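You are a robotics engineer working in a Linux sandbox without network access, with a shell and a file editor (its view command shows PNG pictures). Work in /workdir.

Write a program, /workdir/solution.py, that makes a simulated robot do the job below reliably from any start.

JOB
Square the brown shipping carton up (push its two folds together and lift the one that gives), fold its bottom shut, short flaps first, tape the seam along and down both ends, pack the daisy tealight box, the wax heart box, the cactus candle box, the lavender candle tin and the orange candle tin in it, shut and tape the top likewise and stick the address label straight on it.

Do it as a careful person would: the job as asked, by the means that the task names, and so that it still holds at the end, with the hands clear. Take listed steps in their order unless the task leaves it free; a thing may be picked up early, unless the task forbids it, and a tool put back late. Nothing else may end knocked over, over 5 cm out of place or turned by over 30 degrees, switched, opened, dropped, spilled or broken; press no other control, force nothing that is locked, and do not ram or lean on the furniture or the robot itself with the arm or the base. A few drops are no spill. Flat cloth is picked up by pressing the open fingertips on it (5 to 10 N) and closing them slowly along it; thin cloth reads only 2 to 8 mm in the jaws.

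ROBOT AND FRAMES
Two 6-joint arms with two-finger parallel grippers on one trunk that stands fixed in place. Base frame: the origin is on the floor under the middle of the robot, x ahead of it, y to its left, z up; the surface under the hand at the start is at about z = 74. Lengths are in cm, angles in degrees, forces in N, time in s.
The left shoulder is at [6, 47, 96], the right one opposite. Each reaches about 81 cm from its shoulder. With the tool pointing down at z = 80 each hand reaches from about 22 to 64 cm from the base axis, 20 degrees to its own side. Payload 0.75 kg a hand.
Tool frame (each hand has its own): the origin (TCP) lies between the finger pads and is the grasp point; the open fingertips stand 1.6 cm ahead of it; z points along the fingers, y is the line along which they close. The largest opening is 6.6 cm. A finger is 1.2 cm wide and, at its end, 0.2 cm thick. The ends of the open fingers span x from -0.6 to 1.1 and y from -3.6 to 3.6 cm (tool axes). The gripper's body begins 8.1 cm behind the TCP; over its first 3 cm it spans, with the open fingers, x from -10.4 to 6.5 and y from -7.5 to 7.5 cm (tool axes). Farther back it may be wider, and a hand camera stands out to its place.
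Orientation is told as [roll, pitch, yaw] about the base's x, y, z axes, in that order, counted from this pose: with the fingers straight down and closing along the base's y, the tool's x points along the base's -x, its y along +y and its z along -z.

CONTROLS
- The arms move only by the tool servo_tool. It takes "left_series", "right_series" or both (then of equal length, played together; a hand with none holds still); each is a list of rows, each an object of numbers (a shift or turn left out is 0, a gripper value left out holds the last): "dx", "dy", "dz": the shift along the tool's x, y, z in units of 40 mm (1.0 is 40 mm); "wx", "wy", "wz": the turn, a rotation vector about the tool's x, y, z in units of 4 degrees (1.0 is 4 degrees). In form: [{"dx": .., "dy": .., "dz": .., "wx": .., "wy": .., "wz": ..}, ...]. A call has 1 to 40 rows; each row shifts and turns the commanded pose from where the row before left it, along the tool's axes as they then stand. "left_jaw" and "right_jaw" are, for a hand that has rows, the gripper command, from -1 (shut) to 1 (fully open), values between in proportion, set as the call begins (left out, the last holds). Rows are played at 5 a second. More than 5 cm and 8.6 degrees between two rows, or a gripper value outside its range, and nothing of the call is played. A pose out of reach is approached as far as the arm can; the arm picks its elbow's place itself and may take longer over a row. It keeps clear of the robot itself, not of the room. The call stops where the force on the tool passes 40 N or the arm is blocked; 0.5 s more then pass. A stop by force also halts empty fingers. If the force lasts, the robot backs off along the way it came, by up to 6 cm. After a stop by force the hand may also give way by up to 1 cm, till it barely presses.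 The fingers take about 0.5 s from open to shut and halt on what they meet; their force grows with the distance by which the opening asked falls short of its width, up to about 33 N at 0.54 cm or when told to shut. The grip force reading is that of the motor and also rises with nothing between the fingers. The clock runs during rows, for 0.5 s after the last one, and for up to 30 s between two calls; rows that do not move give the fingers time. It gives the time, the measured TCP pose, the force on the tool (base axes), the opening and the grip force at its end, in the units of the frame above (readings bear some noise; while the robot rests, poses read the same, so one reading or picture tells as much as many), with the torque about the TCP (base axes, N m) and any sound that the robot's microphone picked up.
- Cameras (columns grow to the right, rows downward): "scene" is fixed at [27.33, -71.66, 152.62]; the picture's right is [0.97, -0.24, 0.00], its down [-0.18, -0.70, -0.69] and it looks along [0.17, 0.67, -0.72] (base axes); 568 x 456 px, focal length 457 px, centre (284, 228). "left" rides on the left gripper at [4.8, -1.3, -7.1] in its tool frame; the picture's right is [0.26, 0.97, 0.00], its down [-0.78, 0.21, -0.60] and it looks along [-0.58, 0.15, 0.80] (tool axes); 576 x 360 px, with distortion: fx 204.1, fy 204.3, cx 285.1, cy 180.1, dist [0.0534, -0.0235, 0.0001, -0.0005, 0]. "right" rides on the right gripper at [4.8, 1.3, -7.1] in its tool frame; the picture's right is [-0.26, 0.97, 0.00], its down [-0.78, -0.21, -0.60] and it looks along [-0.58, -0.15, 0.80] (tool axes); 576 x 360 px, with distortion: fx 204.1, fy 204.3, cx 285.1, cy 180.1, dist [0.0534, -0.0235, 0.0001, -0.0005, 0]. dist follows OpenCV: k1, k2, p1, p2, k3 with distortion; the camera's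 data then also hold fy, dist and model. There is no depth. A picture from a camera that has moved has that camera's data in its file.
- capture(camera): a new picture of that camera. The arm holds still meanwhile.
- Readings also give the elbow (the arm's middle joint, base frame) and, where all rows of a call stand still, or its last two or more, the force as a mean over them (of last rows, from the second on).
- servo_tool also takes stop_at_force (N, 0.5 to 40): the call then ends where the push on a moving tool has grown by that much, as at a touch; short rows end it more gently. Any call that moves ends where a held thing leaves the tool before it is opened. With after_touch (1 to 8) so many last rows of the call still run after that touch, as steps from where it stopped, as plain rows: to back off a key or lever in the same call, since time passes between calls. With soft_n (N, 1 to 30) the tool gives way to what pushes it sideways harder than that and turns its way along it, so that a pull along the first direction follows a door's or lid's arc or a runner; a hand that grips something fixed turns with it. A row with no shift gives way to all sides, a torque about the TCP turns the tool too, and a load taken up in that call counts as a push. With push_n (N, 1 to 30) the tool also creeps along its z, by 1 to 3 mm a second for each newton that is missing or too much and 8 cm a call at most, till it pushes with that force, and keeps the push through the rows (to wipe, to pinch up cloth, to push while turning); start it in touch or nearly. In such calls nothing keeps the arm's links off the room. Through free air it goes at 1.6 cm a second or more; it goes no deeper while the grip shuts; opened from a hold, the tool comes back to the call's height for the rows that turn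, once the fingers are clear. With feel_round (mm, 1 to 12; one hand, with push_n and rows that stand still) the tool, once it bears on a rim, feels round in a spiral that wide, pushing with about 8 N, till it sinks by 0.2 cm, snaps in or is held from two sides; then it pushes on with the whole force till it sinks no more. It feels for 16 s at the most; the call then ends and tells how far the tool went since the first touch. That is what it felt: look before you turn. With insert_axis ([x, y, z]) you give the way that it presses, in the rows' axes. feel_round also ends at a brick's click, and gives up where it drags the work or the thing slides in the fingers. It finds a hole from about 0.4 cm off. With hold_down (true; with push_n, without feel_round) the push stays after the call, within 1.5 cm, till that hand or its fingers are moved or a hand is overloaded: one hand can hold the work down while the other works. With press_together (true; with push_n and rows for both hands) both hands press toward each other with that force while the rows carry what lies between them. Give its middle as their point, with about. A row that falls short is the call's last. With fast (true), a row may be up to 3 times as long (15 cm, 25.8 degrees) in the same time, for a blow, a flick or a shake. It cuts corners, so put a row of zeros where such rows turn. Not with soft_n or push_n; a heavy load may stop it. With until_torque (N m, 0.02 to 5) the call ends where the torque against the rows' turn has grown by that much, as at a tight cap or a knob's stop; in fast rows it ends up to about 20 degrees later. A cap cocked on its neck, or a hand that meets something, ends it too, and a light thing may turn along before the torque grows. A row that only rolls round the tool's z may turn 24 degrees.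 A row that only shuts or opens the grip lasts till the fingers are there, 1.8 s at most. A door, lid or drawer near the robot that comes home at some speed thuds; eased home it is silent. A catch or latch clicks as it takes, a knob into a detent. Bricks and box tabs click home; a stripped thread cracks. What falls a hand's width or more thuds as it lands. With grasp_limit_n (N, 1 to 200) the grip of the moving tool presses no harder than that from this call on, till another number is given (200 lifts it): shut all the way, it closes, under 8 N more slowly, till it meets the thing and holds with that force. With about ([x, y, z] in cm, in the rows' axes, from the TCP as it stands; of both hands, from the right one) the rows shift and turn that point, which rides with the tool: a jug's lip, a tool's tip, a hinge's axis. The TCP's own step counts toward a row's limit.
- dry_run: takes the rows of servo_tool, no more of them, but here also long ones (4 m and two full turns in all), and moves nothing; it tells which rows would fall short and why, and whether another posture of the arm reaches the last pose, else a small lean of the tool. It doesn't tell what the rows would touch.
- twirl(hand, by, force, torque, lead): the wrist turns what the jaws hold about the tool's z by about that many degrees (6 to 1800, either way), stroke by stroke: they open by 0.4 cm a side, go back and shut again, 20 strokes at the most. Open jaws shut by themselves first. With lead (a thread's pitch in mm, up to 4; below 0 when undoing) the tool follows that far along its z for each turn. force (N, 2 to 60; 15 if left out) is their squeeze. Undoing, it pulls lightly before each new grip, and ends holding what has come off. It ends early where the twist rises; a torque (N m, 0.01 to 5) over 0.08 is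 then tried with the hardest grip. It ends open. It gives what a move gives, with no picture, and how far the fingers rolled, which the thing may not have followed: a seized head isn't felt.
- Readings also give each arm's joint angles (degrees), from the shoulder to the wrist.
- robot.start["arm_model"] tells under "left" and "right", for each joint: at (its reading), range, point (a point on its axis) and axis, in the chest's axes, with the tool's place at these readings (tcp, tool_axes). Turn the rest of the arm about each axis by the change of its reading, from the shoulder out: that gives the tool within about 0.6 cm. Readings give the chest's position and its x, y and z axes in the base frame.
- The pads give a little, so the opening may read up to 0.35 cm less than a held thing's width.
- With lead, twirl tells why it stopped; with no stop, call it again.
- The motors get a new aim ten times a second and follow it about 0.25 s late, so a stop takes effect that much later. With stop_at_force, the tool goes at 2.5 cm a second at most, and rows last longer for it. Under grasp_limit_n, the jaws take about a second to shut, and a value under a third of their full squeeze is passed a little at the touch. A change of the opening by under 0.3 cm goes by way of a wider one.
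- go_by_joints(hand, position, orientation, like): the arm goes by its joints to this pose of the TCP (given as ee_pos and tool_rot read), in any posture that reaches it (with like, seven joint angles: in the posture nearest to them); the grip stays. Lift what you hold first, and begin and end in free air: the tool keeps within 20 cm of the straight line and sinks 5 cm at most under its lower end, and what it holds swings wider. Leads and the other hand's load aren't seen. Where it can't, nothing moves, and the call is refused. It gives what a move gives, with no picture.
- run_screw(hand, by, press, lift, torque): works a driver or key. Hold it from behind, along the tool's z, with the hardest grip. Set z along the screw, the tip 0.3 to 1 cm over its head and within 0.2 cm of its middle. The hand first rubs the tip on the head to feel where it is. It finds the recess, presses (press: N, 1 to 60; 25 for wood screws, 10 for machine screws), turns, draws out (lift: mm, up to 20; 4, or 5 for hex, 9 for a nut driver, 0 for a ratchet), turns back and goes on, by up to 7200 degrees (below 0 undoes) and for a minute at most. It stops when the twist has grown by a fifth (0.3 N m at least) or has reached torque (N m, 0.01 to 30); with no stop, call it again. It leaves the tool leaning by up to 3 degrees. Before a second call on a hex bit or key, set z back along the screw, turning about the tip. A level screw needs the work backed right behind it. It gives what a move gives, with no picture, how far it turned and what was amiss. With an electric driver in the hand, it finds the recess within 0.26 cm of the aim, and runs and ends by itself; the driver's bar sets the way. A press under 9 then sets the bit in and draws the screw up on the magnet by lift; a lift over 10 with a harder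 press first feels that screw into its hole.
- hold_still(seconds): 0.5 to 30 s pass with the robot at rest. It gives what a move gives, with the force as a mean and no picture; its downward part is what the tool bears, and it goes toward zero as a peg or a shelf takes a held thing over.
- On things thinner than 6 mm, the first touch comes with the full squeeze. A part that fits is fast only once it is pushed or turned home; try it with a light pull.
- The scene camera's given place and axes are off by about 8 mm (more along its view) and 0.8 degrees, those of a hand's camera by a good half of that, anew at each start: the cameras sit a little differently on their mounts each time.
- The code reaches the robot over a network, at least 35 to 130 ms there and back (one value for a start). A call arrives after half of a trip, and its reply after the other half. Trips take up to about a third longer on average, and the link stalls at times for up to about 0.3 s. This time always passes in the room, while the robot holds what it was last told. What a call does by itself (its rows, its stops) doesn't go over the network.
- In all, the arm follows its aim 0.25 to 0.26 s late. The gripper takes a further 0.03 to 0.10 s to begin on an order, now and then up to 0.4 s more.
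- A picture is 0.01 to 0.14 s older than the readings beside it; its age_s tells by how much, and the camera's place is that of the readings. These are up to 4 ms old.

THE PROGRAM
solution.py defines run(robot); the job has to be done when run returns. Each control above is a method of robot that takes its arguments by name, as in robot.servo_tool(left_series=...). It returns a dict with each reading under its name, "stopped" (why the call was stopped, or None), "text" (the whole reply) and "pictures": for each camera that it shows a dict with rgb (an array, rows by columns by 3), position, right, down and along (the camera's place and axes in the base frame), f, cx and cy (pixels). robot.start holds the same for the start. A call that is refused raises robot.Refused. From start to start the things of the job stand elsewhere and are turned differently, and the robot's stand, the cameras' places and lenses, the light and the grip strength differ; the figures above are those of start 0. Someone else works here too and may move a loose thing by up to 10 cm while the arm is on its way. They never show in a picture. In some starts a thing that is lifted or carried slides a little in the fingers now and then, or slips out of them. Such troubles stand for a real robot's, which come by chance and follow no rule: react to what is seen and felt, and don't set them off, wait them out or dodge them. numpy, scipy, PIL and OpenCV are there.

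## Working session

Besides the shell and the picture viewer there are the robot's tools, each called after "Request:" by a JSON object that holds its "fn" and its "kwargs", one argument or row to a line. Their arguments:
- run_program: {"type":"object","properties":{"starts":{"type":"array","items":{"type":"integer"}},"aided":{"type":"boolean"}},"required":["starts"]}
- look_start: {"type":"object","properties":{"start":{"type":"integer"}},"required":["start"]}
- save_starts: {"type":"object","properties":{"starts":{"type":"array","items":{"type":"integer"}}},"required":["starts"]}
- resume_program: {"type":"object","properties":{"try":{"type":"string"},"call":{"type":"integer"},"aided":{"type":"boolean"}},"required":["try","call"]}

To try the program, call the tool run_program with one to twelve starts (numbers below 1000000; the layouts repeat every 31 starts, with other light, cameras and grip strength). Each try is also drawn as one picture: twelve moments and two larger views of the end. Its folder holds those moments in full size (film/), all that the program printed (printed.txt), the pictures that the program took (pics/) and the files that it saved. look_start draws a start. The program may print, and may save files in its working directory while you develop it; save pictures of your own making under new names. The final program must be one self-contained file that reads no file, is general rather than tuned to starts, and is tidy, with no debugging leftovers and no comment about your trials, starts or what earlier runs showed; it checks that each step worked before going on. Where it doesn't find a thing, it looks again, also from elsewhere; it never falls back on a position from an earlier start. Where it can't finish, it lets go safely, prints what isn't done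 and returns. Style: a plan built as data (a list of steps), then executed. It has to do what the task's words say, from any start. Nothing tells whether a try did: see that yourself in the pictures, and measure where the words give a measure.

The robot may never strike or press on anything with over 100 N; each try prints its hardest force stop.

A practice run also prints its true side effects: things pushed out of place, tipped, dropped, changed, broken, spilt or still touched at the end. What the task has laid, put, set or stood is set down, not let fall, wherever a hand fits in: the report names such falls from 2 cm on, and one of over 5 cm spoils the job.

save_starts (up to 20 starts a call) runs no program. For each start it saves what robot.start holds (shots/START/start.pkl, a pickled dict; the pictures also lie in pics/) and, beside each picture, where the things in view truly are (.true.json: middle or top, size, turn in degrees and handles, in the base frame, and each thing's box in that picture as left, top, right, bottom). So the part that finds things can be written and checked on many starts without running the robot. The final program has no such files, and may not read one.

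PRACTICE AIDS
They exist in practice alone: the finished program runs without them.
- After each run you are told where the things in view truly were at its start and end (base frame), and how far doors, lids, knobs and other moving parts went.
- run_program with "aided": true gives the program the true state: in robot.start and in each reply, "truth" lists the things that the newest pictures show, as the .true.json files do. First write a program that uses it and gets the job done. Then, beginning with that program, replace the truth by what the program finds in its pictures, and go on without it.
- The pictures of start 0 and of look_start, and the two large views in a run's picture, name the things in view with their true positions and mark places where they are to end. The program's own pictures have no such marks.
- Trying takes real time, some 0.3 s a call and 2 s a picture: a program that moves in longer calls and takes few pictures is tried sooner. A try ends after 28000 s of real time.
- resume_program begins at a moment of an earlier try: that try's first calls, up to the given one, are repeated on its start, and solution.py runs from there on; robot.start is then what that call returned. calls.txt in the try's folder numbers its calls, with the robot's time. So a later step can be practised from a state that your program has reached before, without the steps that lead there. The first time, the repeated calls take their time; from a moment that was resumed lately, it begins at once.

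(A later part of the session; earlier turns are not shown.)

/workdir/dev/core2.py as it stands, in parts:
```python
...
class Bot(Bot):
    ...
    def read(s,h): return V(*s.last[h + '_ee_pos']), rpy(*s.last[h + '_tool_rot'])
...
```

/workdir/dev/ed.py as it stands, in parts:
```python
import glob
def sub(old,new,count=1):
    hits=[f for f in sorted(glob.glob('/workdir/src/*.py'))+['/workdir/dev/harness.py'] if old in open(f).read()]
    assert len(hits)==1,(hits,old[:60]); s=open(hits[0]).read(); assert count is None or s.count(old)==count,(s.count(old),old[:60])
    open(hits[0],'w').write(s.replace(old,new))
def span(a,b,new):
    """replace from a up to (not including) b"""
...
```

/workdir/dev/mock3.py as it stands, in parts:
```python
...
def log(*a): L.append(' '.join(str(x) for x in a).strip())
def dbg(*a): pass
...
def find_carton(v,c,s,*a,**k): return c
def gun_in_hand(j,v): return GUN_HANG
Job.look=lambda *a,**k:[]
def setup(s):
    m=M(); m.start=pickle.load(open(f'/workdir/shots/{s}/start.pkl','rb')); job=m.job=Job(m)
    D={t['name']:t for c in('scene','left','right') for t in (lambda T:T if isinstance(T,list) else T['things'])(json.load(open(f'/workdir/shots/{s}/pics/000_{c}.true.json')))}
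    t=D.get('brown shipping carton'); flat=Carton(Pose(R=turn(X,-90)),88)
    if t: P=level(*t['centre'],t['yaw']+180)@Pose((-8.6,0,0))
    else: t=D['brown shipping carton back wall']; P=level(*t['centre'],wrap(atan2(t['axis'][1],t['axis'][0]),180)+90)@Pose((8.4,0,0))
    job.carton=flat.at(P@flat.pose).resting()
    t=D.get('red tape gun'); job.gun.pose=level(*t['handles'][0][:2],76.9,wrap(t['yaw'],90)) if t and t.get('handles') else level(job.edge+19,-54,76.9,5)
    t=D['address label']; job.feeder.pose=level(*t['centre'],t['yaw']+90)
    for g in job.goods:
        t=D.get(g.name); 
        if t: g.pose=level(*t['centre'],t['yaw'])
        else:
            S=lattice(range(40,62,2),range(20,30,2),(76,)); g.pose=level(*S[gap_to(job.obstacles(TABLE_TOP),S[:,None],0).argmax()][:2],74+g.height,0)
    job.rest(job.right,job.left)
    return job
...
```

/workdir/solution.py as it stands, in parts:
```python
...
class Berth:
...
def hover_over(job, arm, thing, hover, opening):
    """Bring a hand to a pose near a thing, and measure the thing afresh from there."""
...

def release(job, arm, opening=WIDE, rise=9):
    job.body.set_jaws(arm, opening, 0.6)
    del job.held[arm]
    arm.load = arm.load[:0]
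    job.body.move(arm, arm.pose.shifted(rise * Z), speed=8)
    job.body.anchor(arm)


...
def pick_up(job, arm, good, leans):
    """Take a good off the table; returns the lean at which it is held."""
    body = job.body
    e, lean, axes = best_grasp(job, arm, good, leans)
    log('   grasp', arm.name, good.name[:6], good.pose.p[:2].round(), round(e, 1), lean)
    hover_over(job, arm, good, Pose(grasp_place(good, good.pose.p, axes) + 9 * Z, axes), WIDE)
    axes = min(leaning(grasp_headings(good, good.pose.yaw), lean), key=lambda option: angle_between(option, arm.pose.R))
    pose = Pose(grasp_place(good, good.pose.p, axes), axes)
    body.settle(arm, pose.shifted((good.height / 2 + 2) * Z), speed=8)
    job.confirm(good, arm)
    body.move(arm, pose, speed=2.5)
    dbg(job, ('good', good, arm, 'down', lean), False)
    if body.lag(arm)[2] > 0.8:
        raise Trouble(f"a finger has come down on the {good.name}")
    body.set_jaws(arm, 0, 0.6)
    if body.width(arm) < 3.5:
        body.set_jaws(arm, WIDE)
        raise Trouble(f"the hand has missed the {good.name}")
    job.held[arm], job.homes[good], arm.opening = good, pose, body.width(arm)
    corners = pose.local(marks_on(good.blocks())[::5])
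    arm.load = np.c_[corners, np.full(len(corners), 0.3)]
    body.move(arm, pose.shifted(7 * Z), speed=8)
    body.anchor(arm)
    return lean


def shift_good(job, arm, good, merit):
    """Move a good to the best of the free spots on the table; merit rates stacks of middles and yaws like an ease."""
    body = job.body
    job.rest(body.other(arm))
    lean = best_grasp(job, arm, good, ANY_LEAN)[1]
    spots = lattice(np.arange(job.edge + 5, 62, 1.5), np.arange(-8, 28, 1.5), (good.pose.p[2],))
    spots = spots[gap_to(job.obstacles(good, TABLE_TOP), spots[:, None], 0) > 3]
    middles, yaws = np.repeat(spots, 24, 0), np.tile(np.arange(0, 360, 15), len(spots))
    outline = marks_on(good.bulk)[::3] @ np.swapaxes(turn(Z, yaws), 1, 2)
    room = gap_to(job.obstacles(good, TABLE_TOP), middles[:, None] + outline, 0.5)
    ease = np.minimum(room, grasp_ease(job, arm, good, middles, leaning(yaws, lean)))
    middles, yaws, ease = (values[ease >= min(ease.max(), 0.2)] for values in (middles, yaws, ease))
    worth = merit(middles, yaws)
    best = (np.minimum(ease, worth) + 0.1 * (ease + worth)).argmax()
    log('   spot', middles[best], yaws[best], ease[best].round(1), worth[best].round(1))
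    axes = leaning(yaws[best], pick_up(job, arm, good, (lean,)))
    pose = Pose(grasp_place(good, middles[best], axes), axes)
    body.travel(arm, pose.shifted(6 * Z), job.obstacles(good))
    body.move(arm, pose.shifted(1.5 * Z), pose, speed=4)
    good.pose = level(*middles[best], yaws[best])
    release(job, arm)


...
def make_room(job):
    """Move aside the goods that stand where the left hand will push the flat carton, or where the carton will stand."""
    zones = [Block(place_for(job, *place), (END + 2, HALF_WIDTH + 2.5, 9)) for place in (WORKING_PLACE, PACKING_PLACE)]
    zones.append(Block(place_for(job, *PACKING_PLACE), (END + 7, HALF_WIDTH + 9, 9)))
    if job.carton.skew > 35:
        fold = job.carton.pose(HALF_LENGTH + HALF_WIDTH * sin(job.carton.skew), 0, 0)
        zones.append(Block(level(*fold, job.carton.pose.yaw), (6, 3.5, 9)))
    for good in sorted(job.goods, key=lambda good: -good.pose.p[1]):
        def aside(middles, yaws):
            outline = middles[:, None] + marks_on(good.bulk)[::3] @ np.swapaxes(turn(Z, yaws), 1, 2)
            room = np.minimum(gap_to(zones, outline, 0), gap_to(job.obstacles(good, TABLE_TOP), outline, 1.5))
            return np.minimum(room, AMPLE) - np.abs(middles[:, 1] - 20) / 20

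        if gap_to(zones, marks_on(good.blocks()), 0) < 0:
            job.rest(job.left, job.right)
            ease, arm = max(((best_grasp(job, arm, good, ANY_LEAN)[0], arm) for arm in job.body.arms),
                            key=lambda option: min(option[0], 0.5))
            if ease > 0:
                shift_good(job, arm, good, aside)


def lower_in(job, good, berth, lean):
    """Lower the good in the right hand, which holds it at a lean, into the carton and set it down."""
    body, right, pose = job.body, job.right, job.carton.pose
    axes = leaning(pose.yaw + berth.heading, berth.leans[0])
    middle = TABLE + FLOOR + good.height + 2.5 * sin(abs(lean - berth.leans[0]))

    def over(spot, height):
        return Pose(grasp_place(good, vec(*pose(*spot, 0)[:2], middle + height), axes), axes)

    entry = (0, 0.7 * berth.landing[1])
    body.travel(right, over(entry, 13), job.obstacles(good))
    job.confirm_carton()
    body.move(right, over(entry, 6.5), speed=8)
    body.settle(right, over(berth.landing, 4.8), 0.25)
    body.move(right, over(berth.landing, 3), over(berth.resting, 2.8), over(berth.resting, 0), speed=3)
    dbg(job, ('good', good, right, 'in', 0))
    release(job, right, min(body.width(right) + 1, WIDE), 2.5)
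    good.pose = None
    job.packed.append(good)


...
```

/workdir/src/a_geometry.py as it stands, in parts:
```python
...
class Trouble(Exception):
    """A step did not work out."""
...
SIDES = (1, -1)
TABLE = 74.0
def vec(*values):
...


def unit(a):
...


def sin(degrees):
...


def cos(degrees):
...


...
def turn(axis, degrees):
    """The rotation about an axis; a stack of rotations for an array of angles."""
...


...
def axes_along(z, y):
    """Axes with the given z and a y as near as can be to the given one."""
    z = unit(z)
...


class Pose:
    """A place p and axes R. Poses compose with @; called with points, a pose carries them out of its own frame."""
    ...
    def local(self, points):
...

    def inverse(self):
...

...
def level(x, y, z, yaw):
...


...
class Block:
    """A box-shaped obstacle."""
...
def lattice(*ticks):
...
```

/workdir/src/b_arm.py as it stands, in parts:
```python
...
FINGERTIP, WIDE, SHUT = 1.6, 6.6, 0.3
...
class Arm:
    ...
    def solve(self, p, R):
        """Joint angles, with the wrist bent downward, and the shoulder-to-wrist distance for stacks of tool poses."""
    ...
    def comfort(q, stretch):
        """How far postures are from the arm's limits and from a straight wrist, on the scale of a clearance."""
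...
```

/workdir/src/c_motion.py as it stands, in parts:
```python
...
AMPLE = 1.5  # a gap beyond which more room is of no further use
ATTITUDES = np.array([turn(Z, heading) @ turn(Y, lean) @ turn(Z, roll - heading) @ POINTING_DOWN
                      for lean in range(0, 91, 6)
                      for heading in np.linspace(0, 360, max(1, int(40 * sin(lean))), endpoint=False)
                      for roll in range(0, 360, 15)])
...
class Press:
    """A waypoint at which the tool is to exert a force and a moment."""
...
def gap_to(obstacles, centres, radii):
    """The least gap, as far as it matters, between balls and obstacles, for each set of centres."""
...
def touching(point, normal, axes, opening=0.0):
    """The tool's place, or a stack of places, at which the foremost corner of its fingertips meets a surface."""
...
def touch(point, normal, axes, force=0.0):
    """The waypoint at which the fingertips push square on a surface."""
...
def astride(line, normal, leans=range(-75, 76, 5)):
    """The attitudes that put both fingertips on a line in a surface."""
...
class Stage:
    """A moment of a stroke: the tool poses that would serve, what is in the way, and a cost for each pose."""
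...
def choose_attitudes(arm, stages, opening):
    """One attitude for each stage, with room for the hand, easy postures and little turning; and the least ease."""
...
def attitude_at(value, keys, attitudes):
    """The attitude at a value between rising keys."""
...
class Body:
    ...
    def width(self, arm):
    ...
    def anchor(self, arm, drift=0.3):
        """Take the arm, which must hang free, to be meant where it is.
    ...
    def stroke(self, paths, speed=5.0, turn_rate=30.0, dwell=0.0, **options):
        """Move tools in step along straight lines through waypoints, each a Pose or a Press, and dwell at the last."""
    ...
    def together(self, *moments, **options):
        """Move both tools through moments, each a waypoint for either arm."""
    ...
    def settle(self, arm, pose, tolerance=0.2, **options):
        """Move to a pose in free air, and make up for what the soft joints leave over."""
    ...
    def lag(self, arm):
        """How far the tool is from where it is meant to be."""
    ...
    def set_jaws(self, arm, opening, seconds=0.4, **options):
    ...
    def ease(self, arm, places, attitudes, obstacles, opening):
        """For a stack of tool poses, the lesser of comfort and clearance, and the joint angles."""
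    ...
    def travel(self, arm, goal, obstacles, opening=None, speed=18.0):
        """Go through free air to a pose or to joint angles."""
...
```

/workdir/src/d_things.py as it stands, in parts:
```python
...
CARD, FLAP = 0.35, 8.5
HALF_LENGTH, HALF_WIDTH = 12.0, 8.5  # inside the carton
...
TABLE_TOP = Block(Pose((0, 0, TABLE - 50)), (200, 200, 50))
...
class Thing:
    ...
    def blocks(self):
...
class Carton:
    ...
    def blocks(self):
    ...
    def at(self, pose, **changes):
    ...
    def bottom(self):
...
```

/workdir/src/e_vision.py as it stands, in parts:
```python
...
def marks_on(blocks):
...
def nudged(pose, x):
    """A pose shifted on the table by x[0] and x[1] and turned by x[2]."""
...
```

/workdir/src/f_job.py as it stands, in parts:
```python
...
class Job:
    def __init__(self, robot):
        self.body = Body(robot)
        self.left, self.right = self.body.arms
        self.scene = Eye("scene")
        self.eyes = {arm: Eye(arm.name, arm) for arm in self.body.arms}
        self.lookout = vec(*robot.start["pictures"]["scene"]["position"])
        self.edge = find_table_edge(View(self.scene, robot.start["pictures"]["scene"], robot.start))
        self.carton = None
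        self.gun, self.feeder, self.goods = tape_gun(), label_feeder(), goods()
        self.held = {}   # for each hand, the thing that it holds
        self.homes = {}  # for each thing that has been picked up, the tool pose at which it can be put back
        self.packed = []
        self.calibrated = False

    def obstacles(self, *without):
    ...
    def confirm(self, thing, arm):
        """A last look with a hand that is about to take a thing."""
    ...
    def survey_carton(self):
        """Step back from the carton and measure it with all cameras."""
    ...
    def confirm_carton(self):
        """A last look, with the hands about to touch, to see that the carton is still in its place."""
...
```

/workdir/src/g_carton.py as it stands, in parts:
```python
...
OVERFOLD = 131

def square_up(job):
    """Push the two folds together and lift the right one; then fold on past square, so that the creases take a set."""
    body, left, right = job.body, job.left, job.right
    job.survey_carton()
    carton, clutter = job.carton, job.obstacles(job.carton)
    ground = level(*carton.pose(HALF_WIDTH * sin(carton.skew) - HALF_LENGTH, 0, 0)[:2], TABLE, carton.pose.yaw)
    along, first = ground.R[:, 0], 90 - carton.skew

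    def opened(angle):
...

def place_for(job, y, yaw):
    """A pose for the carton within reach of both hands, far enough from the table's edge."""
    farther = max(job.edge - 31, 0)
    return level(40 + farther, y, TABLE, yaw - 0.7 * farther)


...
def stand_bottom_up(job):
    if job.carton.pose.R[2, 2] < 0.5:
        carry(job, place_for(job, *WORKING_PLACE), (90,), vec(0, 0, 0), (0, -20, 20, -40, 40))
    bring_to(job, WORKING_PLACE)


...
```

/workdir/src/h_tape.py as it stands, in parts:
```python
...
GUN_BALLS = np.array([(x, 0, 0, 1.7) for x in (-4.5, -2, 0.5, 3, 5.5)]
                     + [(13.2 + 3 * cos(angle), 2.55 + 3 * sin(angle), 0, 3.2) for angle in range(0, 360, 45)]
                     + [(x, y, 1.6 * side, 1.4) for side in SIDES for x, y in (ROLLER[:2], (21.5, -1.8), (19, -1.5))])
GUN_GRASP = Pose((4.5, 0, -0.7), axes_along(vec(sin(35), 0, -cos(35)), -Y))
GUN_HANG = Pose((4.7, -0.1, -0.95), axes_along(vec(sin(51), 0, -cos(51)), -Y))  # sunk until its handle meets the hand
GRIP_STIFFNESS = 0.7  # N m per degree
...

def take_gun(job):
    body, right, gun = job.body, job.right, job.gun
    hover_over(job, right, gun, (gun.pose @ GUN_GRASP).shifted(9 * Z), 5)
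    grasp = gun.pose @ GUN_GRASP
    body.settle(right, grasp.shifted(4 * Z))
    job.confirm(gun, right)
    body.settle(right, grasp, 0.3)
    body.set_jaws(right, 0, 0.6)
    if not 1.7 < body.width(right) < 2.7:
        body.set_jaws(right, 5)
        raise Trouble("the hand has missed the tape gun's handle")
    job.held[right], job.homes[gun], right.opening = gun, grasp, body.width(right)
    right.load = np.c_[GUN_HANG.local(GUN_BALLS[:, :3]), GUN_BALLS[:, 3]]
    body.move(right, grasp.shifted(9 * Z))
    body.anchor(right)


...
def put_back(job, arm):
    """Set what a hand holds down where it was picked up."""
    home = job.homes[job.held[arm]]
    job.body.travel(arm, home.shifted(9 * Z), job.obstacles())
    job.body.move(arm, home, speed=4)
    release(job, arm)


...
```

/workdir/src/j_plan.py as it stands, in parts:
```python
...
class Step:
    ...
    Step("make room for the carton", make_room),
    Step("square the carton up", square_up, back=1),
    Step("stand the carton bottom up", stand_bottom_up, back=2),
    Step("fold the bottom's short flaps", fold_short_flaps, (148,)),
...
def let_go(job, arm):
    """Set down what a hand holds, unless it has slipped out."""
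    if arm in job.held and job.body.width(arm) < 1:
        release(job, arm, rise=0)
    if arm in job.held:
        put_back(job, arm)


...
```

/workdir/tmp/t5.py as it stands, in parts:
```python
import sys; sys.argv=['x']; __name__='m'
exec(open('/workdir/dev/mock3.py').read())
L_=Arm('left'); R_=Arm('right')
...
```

```bash
cd /workdir && python3 - <<'E'
exec(open('/workdir/dev/ed.py').read())
span('def square_up(job):','def place_for(job','''class Squaring:
    """How the hands open the lying carton: the left one shut at the fold that stays down, the right one open."""

    def __init__(self, job, carton, clutter):
        self.left, self.right, self.carton = job.left, job.right, carton
        self.ground = level(*carton.pose(HALF_WIDTH * sin(carton.skew) - HALF_LENGTH, 0, 0)[:2], TABLE, carton.pose.yaw)
        self.along, self.first = self.ground.R[:, 0], 90 - carton.skew
        self.keys, self.attitudes, self.ease = (min(self.first, 89), 90, 110, OVERFOLD), {}, AMPLE
        slanted = [axes_along(-sin(lean) * self.along - cos(lean) * Z, side * self.along)
                   for lean in range(24, 46, 3) for side in SIDES]
        upright = astride(self.ground.R[:, 1], Z, (0,))
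        for arm, options, opening in ((job.left, np.array(slanted), SHUT), (job.right, upright, WIDE)):
            stages = [Stage(self.place(arm, folds[arm], options), options, clutter + shape.blocks())
                      for shape, folds in map(self.opened, self.keys)]
            stages.insert(0, replace(stages[0], places=stages[0].places - arm.sign * self.along))
            (_, *self.attitudes[arm]), ease = choose_attitudes(arm, stages, opening)
            self.ease = min(self.ease, ease + 0.9 * (arm is job.left))
        for poses in (self.hands(self.first, 0), self.hands(OVERFOLD, 0.8)):
            self.ease = min(self.ease, *(arm.comfort(*arm.solve(pose.p, pose.R)) for arm, pose in poses.items()))

    def opened(self, angle):
        """The carton opened to an angle, and the places at its folds where the hands bear on it."""
        base = self.ground @ Pose(R=turn(Y, -max(angle - 90, 0)))
        middle = vec(HALF_LENGTH - HALF_WIDTH * cos(angle), 0, CARD + HALF_WIDTH * sin(angle))
        folds = {self.left: base(2 * HALF_LENGTH, 0, 0),
                 self.right: base(2 * HALF_WIDTH * vec(-cos(angle), 0, sin(angle))) - 0.5 * Z}
        return self.carton.at(base @ Pose(middle, turn(X, -90)), skew=90 - angle), folds

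    def place(self, arm, fold, axes):
        return np.where(Z, touching(fold, Z, axes), touching(fold, -arm.sign * self.along, axes))

    def hands(self, angle, squeeze, lift=0.0):
        folds = self.opened(angle)[1]
        inward = {self.right: unit(folds[self.left] - folds[self.right])}
        inward[self.left] = -inward[self.right] * (1, 1, np.clip((angle - 90) / 10, 0, 1))
        axes = {arm: attitude_at(angle, self.keys, self.attitudes[arm]) for arm in folds}
        return {arm: Pose(self.place(arm, folds[arm] + squeeze * inward[arm] + lift * Z, axes[arm]), axes[arm])
                for arm in folds}

    def pressing(self, angle, force, squeeze=0.0):
        """A flat carton only buckles open if its left fold is pushed at the very bottom."""
        return {arm: Press(pose, arm.sign * force * self.along - 5 * (arm is self.left) * Z)
                for arm, pose in self.hands(angle, squeeze).items()}


def is_flat(carton):
    return carton.skew > 75


def room_for_squaring(carton):
    """The space that the flat carton takes, and the left hand at its fold."""
    middle = level(*carton.pose.p, carton.pose.yaw)
    return [Block(middle, (21.3, 14.3, 9)), Block(middle @ Pose((20.5, 0, 0)), (6, 3.5, 9))]


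def squaring_place(job):
    """The flat carton at the nearest place where both hands can work its folds, with few goods in the way."""
    carton, best = job.carton, (np.inf, job.carton)
    fixed = job.obstacles(carton, TABLE_TOP, *job.goods)
    moves = lattice((0, -3, -6, -9), (-6, -3, 0, 3, 6, 9, 12), (-16, -8, 0, 8, 16, 24))
    efforts = np.linalg.norm(moves * (1, 1, 0.3), axis=1) / 10 + 0.6 * moves.any(1)
    for move, effort in zip(moves[efforts.argsort()], np.sort(efforts)):
        shifted = carton.at(nudged(carton.pose, move))
        effort += 0.7 * sum(gap_to(room_for_squaring(shifted), marks_on(good.blocks()), 0) < 0 for good in job.goods)
        effort += max(job.edge + 10 - shifted.pose.p[0], 0) + 9 * move.any() * (gap_to(fixed, marks_on(shifted.blocks()), 1) < 0)
        if effort < best[0]:
            effort += 4 * max(0.55 - Squaring(job, shifted, fixed + [TABLE_TOP]).ease, 0)
            best = min(best, (effort, shifted), key=lambda option: option[0])
    log('   squaring place', round(best[0], 1), (best[1].pose.p - carton.pose.p)[:2], round(best[1].pose.yaw - carton.pose.yaw))
    return best[1]


def slide_flat_carton(job):
    """If the flat carton lies awkwardly, draw it over the table with the fingertips of both hands."""
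    body = job.body
    for _ in range(3):
        job.survey_carton()
        if not is_flat(job.carton):
            return
        way = [level(*carton.pose.p[:2], TABLE + 1, carton.pose.yaw) for carton in (job.carton, squaring_place(job))]
        if np.allclose(way[0](X), way[1](X)):
            return
        paths = {}
        for arm, along in ((job.left, 16), (job.right, -7)):
            options = ATTITUDES[ATTITUDES[:, 2, 2] < -0.4]
            spots = [pose(along, 0, 0) for pose in way]
            stages = [Stage(touching(spot, Z, options), options, job.obstacles(), options[:, 2, 2]) for spot in spots]
            (first, last), e = choose_attitudes(arm, stages, SHUT)
            log('   slide', round(e, 1))
            body.travel(arm, touch(spots[0] + 3 * Z, Z, first).pose, job.obstacles(), SHUT)
            drawn = touch(spots[1], Z, last, 7)
            paths[arm] = [touch(spots[0], Z, first), touch(spots[0], Z, first, 7),
                          Press(drawn.pose, drawn.force + 3 * unit(spots[1] - spots[0] + 1e-6)), drawn.pose,
                          drawn.pose.shifted(4 * Z)]
        job.confirm_carton()
        body.stroke(paths, speed=3)
        job.carton = job.carton.at(way[1] @ way[0].inverse() @ job.carton.pose)
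        dbg(job, 'slid')
    job.survey_carton()


def square_up(job):
    """Push the two folds together and lift the right one; then fold on past square, so that the creases take a set."""
    if is_standing(job.carton) or abs(job.carton.skew) < 35:
        return
    body, work = job.body, Squaring(job, job.carton, job.obstacles(job.carton))
    first, hands = work.first, work.hands
    log('   ease', round(work.ease, 2))
    for arm, opening in ((job.left, 0), (job.right, WIDE)):
        body.travel(arm, hands(first, -1, 5)[arm], job.obstacles(), opening)
    job.confirm_carton()
    body.together(hands(first, -1), work.pressing(first, 0, -0.6))
    if is_flat(job.carton):
        body.together(*(work.pressing(angle, 13) for angle in (first, first + 10)), speed=2, dwell=2.4)
        body.together(*(work.pressing(angle, 9) for angle in (first + 18, 28, 36)), speed=2)
        dbg(job, 'popped', False)
        if (body.lag(job.left) - body.lag(job.right)) @ work.along > 1.2:
            body.together(hands(first, 0.5), hands(first, -1))
            raise Trouble("the carton has stayed flat")
        first = 40
    body.together(*(hands(angle, 0.8) for angle in np.linspace(first, OVERFOLD, 22)), dwell=8)
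    dbg(job, 'over')
    body.together(*(hands(angle, 0.5) for angle in np.linspace(OVERFOLD, 70, 14)), hands(64, -1, 0.5), hands(64, -1.5, 5))
    job.carton = work.opened(70)[0]
    job.survey_carton()
    if abs(job.carton.skew) > 35:
        raise Trouble("the carton has not stayed open")


def is_standing(carton):
    return carton.pose.R[2, 2] > 0.5


''')
sub("    if job.carton.pose.R[2, 2] < 0.5:\n","    if not is_standing(job.carton):\n")
span('''    if job.carton.skew > 35:
        fold''','    for good in sorted(job.goods','''    if is_flat(job.carton):
        zones += room_for_squaring(squaring_place(job))
''')
sub('''    Step("square the carton up", square_up, back=1),
    Step("stand the carton bottom up", stand_bottom_up, back=2),''','''    Step("lay the flat carton within reach", slide_flat_carton, back=1),
    Step("square the carton up", square_up, back=2),
    Step("stand the carton bottom up", stand_bottom_up, back=3),''')
# gun
span('GUN_GRASP = Pose','GUN_HANG =','')
span('def take_gun(job):','def gun_in_hand','''def way_to_handle(gun, tilt):
    """Tool poses from above the lying gun down to its handle. Going up, they tilt so that the gun stays about level."""
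    return [gun.pose @ Pose((4.5, 0, height - 0.7), turn(Y, -tilt - 1.7 * height) @ turn(X, 180)) for height in (10, 4, 0)]


def take_gun(job):
    body, right, gun = job.body, job.right, job.gun

    def merit(tilt):
        places, attitudes = map(np.array, zip(*((pose.p, pose.R) for pose in way_to_handle(gun, tilt))))
        return min(body.ease(right, places, attitudes, job.obstacles(gun, TABLE_TOP), 5)[0].min(), 1) + tilt / 50

    tilt = max(range(5, 36, 5), key=merit)
    log('   gun tilt', tilt, round(merit(tilt) - tilt / 50, 1))
    hover_over(job, right, gun, way_to_handle(gun, tilt)[0], 5)
    above, near, grasp = way = way_to_handle(gun, tilt)
    body.settle(right, near)
    job.confirm(gun, right)
    body.settle(right, grasp, 0.3)
    body.set_jaws(right, 0, 0.6)
    if not 1.7 < body.width(right) < 2.7:
        body.set_jaws(right, 5)
        raise Trouble("the hand has missed the tape gun's handle")
    job.held[right], job.homes[gun], right.opening = gun, way, body.width(right)
    right.load = np.c_[GUN_HANG.local(GUN_BALLS[:, :3]), GUN_BALLS[:, 3]]
    body.move(right, near, above)
    body.anchor(right)


''')
sub('''    home = job.homes[job.held[arm]]
    job.body.travel(arm, home.shifted(9 * Z), job.obstacles())
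    job.body.move(arm, home, speed=4)
    release(job, arm)
''','''    way = job.homes[job.held[arm]]
    job.body.travel(arm, way[0], job.obstacles())
    job.body.move(arm, *way[1:], speed=4)
    release(job, arm, *way[-2::-1])
''')
sub('''def release(job, arm, opening=WIDE, rise=9):
''','''def release(job, arm, *way_out, opening=WIDE):
''')
sub("job.body.move(arm, arm.pose.shifted(rise * Z), speed=8)","job.body.move(arm, *way_out, speed=8)")
sub("release(job, arm, rise=0)","release(job, arm, arm.pose)")
sub('''    good.pose = level(*middles[best], yaws[best])
    release(job, arm)''','''    good.pose = level(*middles[best], yaws[best])
    release(job, arm, pose.shifted(9 * Z))''')
sub("release(job, right, min(body.width(right) + 1, WIDE), 2.5)","release(job, right, over(berth.resting, 2.5), opening=min(body.width(right) + 1, WIDE))")
sub("job.homes[good], arm.opening = good, pose, body","job.homes[good], arm.opening = good, [pose.shifted(7 * Z), pose], body")
sub("the tool pose at which it can be put back","the tool's way down to where it was")
E
python3 - <<'E'
s=open('/workdir/dev/mock3.py').read()
a=s.index("    t=D.get('red tape gun')"); b=s.index("    t=D['address label']")
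G="44,-53,6 45,-59,24 38,-57,-12 49,-56,6 41,-52,24 40,-58,2 39,-55,6 37,-53,24 38,-56,18 45,-64,6 41,-49,12 40,-58,18 40,-50,-12 44,-55,8 43,-62,18 37,-55,18 44,-55,12 32,-62,12 32,-62,-6 43,-48,0 39,-59,6 36,-63,18 41,-46,22 33.5,-54.6,-12 44,-56,0 46,-56,12 39,-53,0 35,-53,6 37,-59,6 45,-59,0 41,-56,12"
s=s[:a]+f"    x,y,w=map(float,'{G}'.split()[s].split(',')); job.gun.pose=level(x,y,76.9,w)\n"+s[b:]
open('/workdir/dev/mock3.py','w').write(s)
E
export OMP_NUM_THREADS=1 OPENBLAS_NUM_THREADS=1 && (python3 dev/mock3.py 0 9 $(seq 0 15) > tmp/m1.txt 2>&1 & python3 dev/mock3.py 0 9 $(seq 16 30) > tmp/m2.txt 2>&1; wait); cat tmp/m1.txt tmp/m2.txt | grep -v "^[567] .*[0-9] $" | sed 's/squaring place/sp/g; s/; beside.*[0-9] $//; s/grasp [a-z]* \([a-z]*\)[^;]*/\1/g; s/spot[^;]*;//g; s/edge.*//; s/done.*//' | tr '\n' ' ' | sed 's/## /\n/g' | cut -c1-260
```

```text
0  2 sp 0.0 [0 0] 0  3 sp 0.0 [0 0] 0  4 ease 0.82  8 gun tilt 15 0.9  
1  2 sp 0.0 [0 0] 0  3 sp 0.0 [0 0] 0  4 ease 0.56  8 gun tilt 35 1.0  
2  2 sp 0.0 [0 0] 0  3 sp 0.0 [0 0] 0  4 ease 0.56  8 gun tilt 20 -0.7  
3  2 sp 0.7 [0 0] 0;  cactus 3 sp 0.0 [0 0] 0  4 ease 0.56  8 gun tilt 20 0.9  
4  2 sp 1.7 [0 0] 0;  cactus;  lavend 3 sp 0.3 [0 0] 0  4 ease 0.48  8 gun tilt 35 1.0  
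5  2 sp 1.5 [0 0] 8;  lavend 3 sp 0.8 [0 0] 8; slide 1.5; slide 1.5; sp 0.0 [0 0] 0  4 ease 0.95  8 gun tilt 35 1.0  
6  2 sp 0.0 [0 0] 0  3 sp 0.0 [0 0] 0  4 ease 0.59  8 gun tilt 35 1.0  
7  2 sp 2.0 [-3 6] -8;  lavend 3 sp 1.3 [-3 6] -8; slide 1.5; slide 1.5; sp 0.0 [0 0] 0  4 ease 0.56  8 gun tilt 35 1.0  
8  2 sp 0.7 [0 0] 0;  cactus 3 sp 0.0 [0 0] 0  4 ease 1.5  8 gun tilt 35 1.0  
9  2 sp 0.9 [-3 0] 0;  lavend 3 sp 0.9 [-3 0] 0; slide 1.2; slide 1.5; sp 0.0 [0 0] 0  4 ease 0.56  8 gun tilt 35 1.0  
10  2 sp 0.7 [0 0] 0;  lavend 3 sp 0.0 [0 0] 0  4 ease 0.95  8 gun tilt 35 0.9  
11  2 sp 0.0 [0 0] 0  3 sp 0.0 [0 0] 0  4 ease 1.2  8 gun tilt 35 1.0  
12  2 sp 0.8 [0 0] 8  3 sp 0.8 [0 0] 8; slide 1.5; slide 1.5; sp 0.0 [0 0] 0  4 ease 0.95  8 gun tilt 30 -0.5  
13  2 sp 1.5 [-6 0] 24  3 sp 1.5 [-6 0] 24; slide 1.5; slide 1.5; sp 0.0 [0 0] 0  4 ease 1.2  8 gun tilt 35 0.7  
14  2 sp 1.1 [-3 -3] 8;  cactus 3 sp 1.1 [-3 -3] 8; slide 1.5; slide 1.5; sp 0.0 [0 0] 0  4 ease 0.56  8 gun tilt 35 1.0  
15  2 sp 0.0 [0 0] 0  3 sp 0.0 [0 0] 0  4 ease 0.56  8 gun tilt 35 1.0  
16  2 sp 0.0 [0 0] 0  3 sp 0.0 [0 0] 0  4 ease 1.03  8 gun tilt 35 0.9  
17  2 sp 1.5 [-6 0] 24;  cactus;  lavend 3 sp 1.1 [-3 3] 8; slide 1.0; slide 1.5; sp 0.0 [0 0] 0  4 ease 0.95  8 gun tilt 20 0.9  
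18  2 sp 0.0 [0 0] 0  3 sp 0.0 [0 0] 0  4 ease 0.96  8 gun tilt 10 1.0  
19  2 sp 0.0 [0 0] 0  3 sp 0.0 [0 0] 0  4 ease 0.58  8 gun tilt 20 -1.4 !!the right arm does not reach [ 47.5 -48.   80.2] (joints [ -2.  18. 126.   5.   8. 173.]) ['tape_seam', 'take_gun', 'settle', 'move', 'stroke', 'joints_for'] 
20  2 sp 0.8 [0 0] -8;  lavend 3 sp 0.8 [0 0] -8; slide 1.5; slide 1.5; sp 0.0 [0 0] 0  4 ease 0.56  8 gun tilt 35 1.0  
21  2 sp 1.4 [-6 0] 16;  lavend;  cactus 3 sp 1.4 [-6 0] 16; slide 0.1; slide 1.5; sp 0.0 [0 0] 0  4 ease 0.89  8 gun tilt 35 1.0  
22  2 sp 0.7 [0 0] 0;  lavend 3 sp 0.0 [0 0] 0  4 ease 0.95  8 gun tilt 35 1.0  
23  2 sp 0.7 [0 0] 0;  cactus 3 sp 0.0 [0 0] 0  4 ease 0.56  8 gun tilt 15 -0.8 !!the right arm does not reach [ 37.9 -55.5  76.2] (joints [-16.  18. 137.   5.  10. 172.]) ['tape_seam', 'take_gun', 'settle', 'move', 'stroke', 'joints_for'] 
24  2 sp 0.7 [0 0] 0;  lavend 3 sp 0.0 [0 0] 0  4 ease 1.11  8 gun tilt 15 0.8  
25  2 sp 0.0 [0 0] 0  3 sp 0.0 [0 0] 0  4 ease 0.56  8 gun tilt 35 0.8  
26  2 sp 1.0 [-3 0] 8  3 sp 1.0 [-3 0] 8; slide 1.5; slide 1.5; sp 0.0 [0 0] 0  4 ease 1.44  8 gun tilt 30 -0.0  
27  2 sp 0.0 [0 0] 0  3 sp 0.0 [0 0] 0  4 ease 0.56  8 gun tilt 10 1.0  
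28  2 sp 1.1 [-3 -3] 8  3 sp 1.1 [-3 -3] 8; slide 1.5; slide 1.5; sp 0.0 [0 0] 0  4 ease 0.56  8 gun tilt 35 1.0  
29  2 sp 0.0 [0 0] 0  3 sp 0.0 [0 0] 0  4 ease 1.2  8 gun tilt 15 1.0  
30  2 sp 1.2 [-3 0] 16  3 sp 1.2 [-3 0] 16; slide 1.5; slide 1.5; sp 0.0 [0 0] 0  4 ease 0.56  8 gun tilt 35 1.0  
```

```bash
cd /workdir && python3 - <<'E'
exec(open('/workdir/dev/ed.py').read())
span('def way_to_handle','    body.settle(right, near)','''def way_to_handle(gun, tilt, swing):
    """Tool poses from above the lying gun down to its handle. Going up, they tilt so that the gun stays about level."""
    return [gun.pose @ Pose((4.5, 0, height - 0.7), turn(Z, swing) @ turn(Y, -tilt - 1.7 * height) @ turn(X, 180))
            for height in (10, 4, 0)]


def take_gun(job):
    body, right, gun = job.body, job.right, job.gun

    def merit(slant):
        places, attitudes = map(np.array, zip(*((pose.p, pose.R) for pose in way_to_handle(gun, *slant))))
        ease = body.ease(right, places, attitudes, job.obstacles(gun, TABLE_TOP), 5)[0]
        return min(ease.min(), 0.8) + slant[0] / 50 - abs(slant[1]) / 25

    slant = max(lattice(range(10, 36, 5), range(-15, 16, 5)), key=merit)
    log('   gun tilt', slant, round(merit(slant) - slant[0] / 50 + abs(slant[1]) / 25, 1))
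    hover_over(job, right, gun, way_to_handle(gun, *slant)[0], 5)
    above, near, grasp = way = way_to_handle(gun, *slant)
''')
E
export OMP_NUM_THREADS=1 OPENBLAS_NUM_THREADS=1 && (python3 dev/mock3.py 8 9 0 2 3 12 17 18 > tmp/m1.txt 2>&1 & python3 dev/mock3.py 8 9 19 23 24 26 27 29 > tmp/m2.txt 2>&1; wait); cat tmp/m1.txt tmp/m2.txt |  sed 's/; beside.*[0-9] $//; s/edge.*//; s/done.*//' | tr '\n' ' ' | sed 's/## /\n/g' | cut -c1-260; dev/b
```

```text
0  8 gun tilt [35 5] 0.7  
2  8 gun tilt [35 10] 0.8  
3  8 gun tilt [20 0] 0.8  
12  8 gun tilt [ 35 -10] 0.8  
17  8 gun tilt [20 0] 0.8  
18  8 gun tilt [10 0] 0.8  
19  8 gun tilt [35 15] 0.7  
23  8 gun tilt [10 10] 0.8  
24  8 gun tilt [35 10] 0.8  
26  8 gun tilt [35 5] 0.8  
27  8 gun tilt [30 5] 0.8  
29  8 gun tilt [35 5] 0.7  
```

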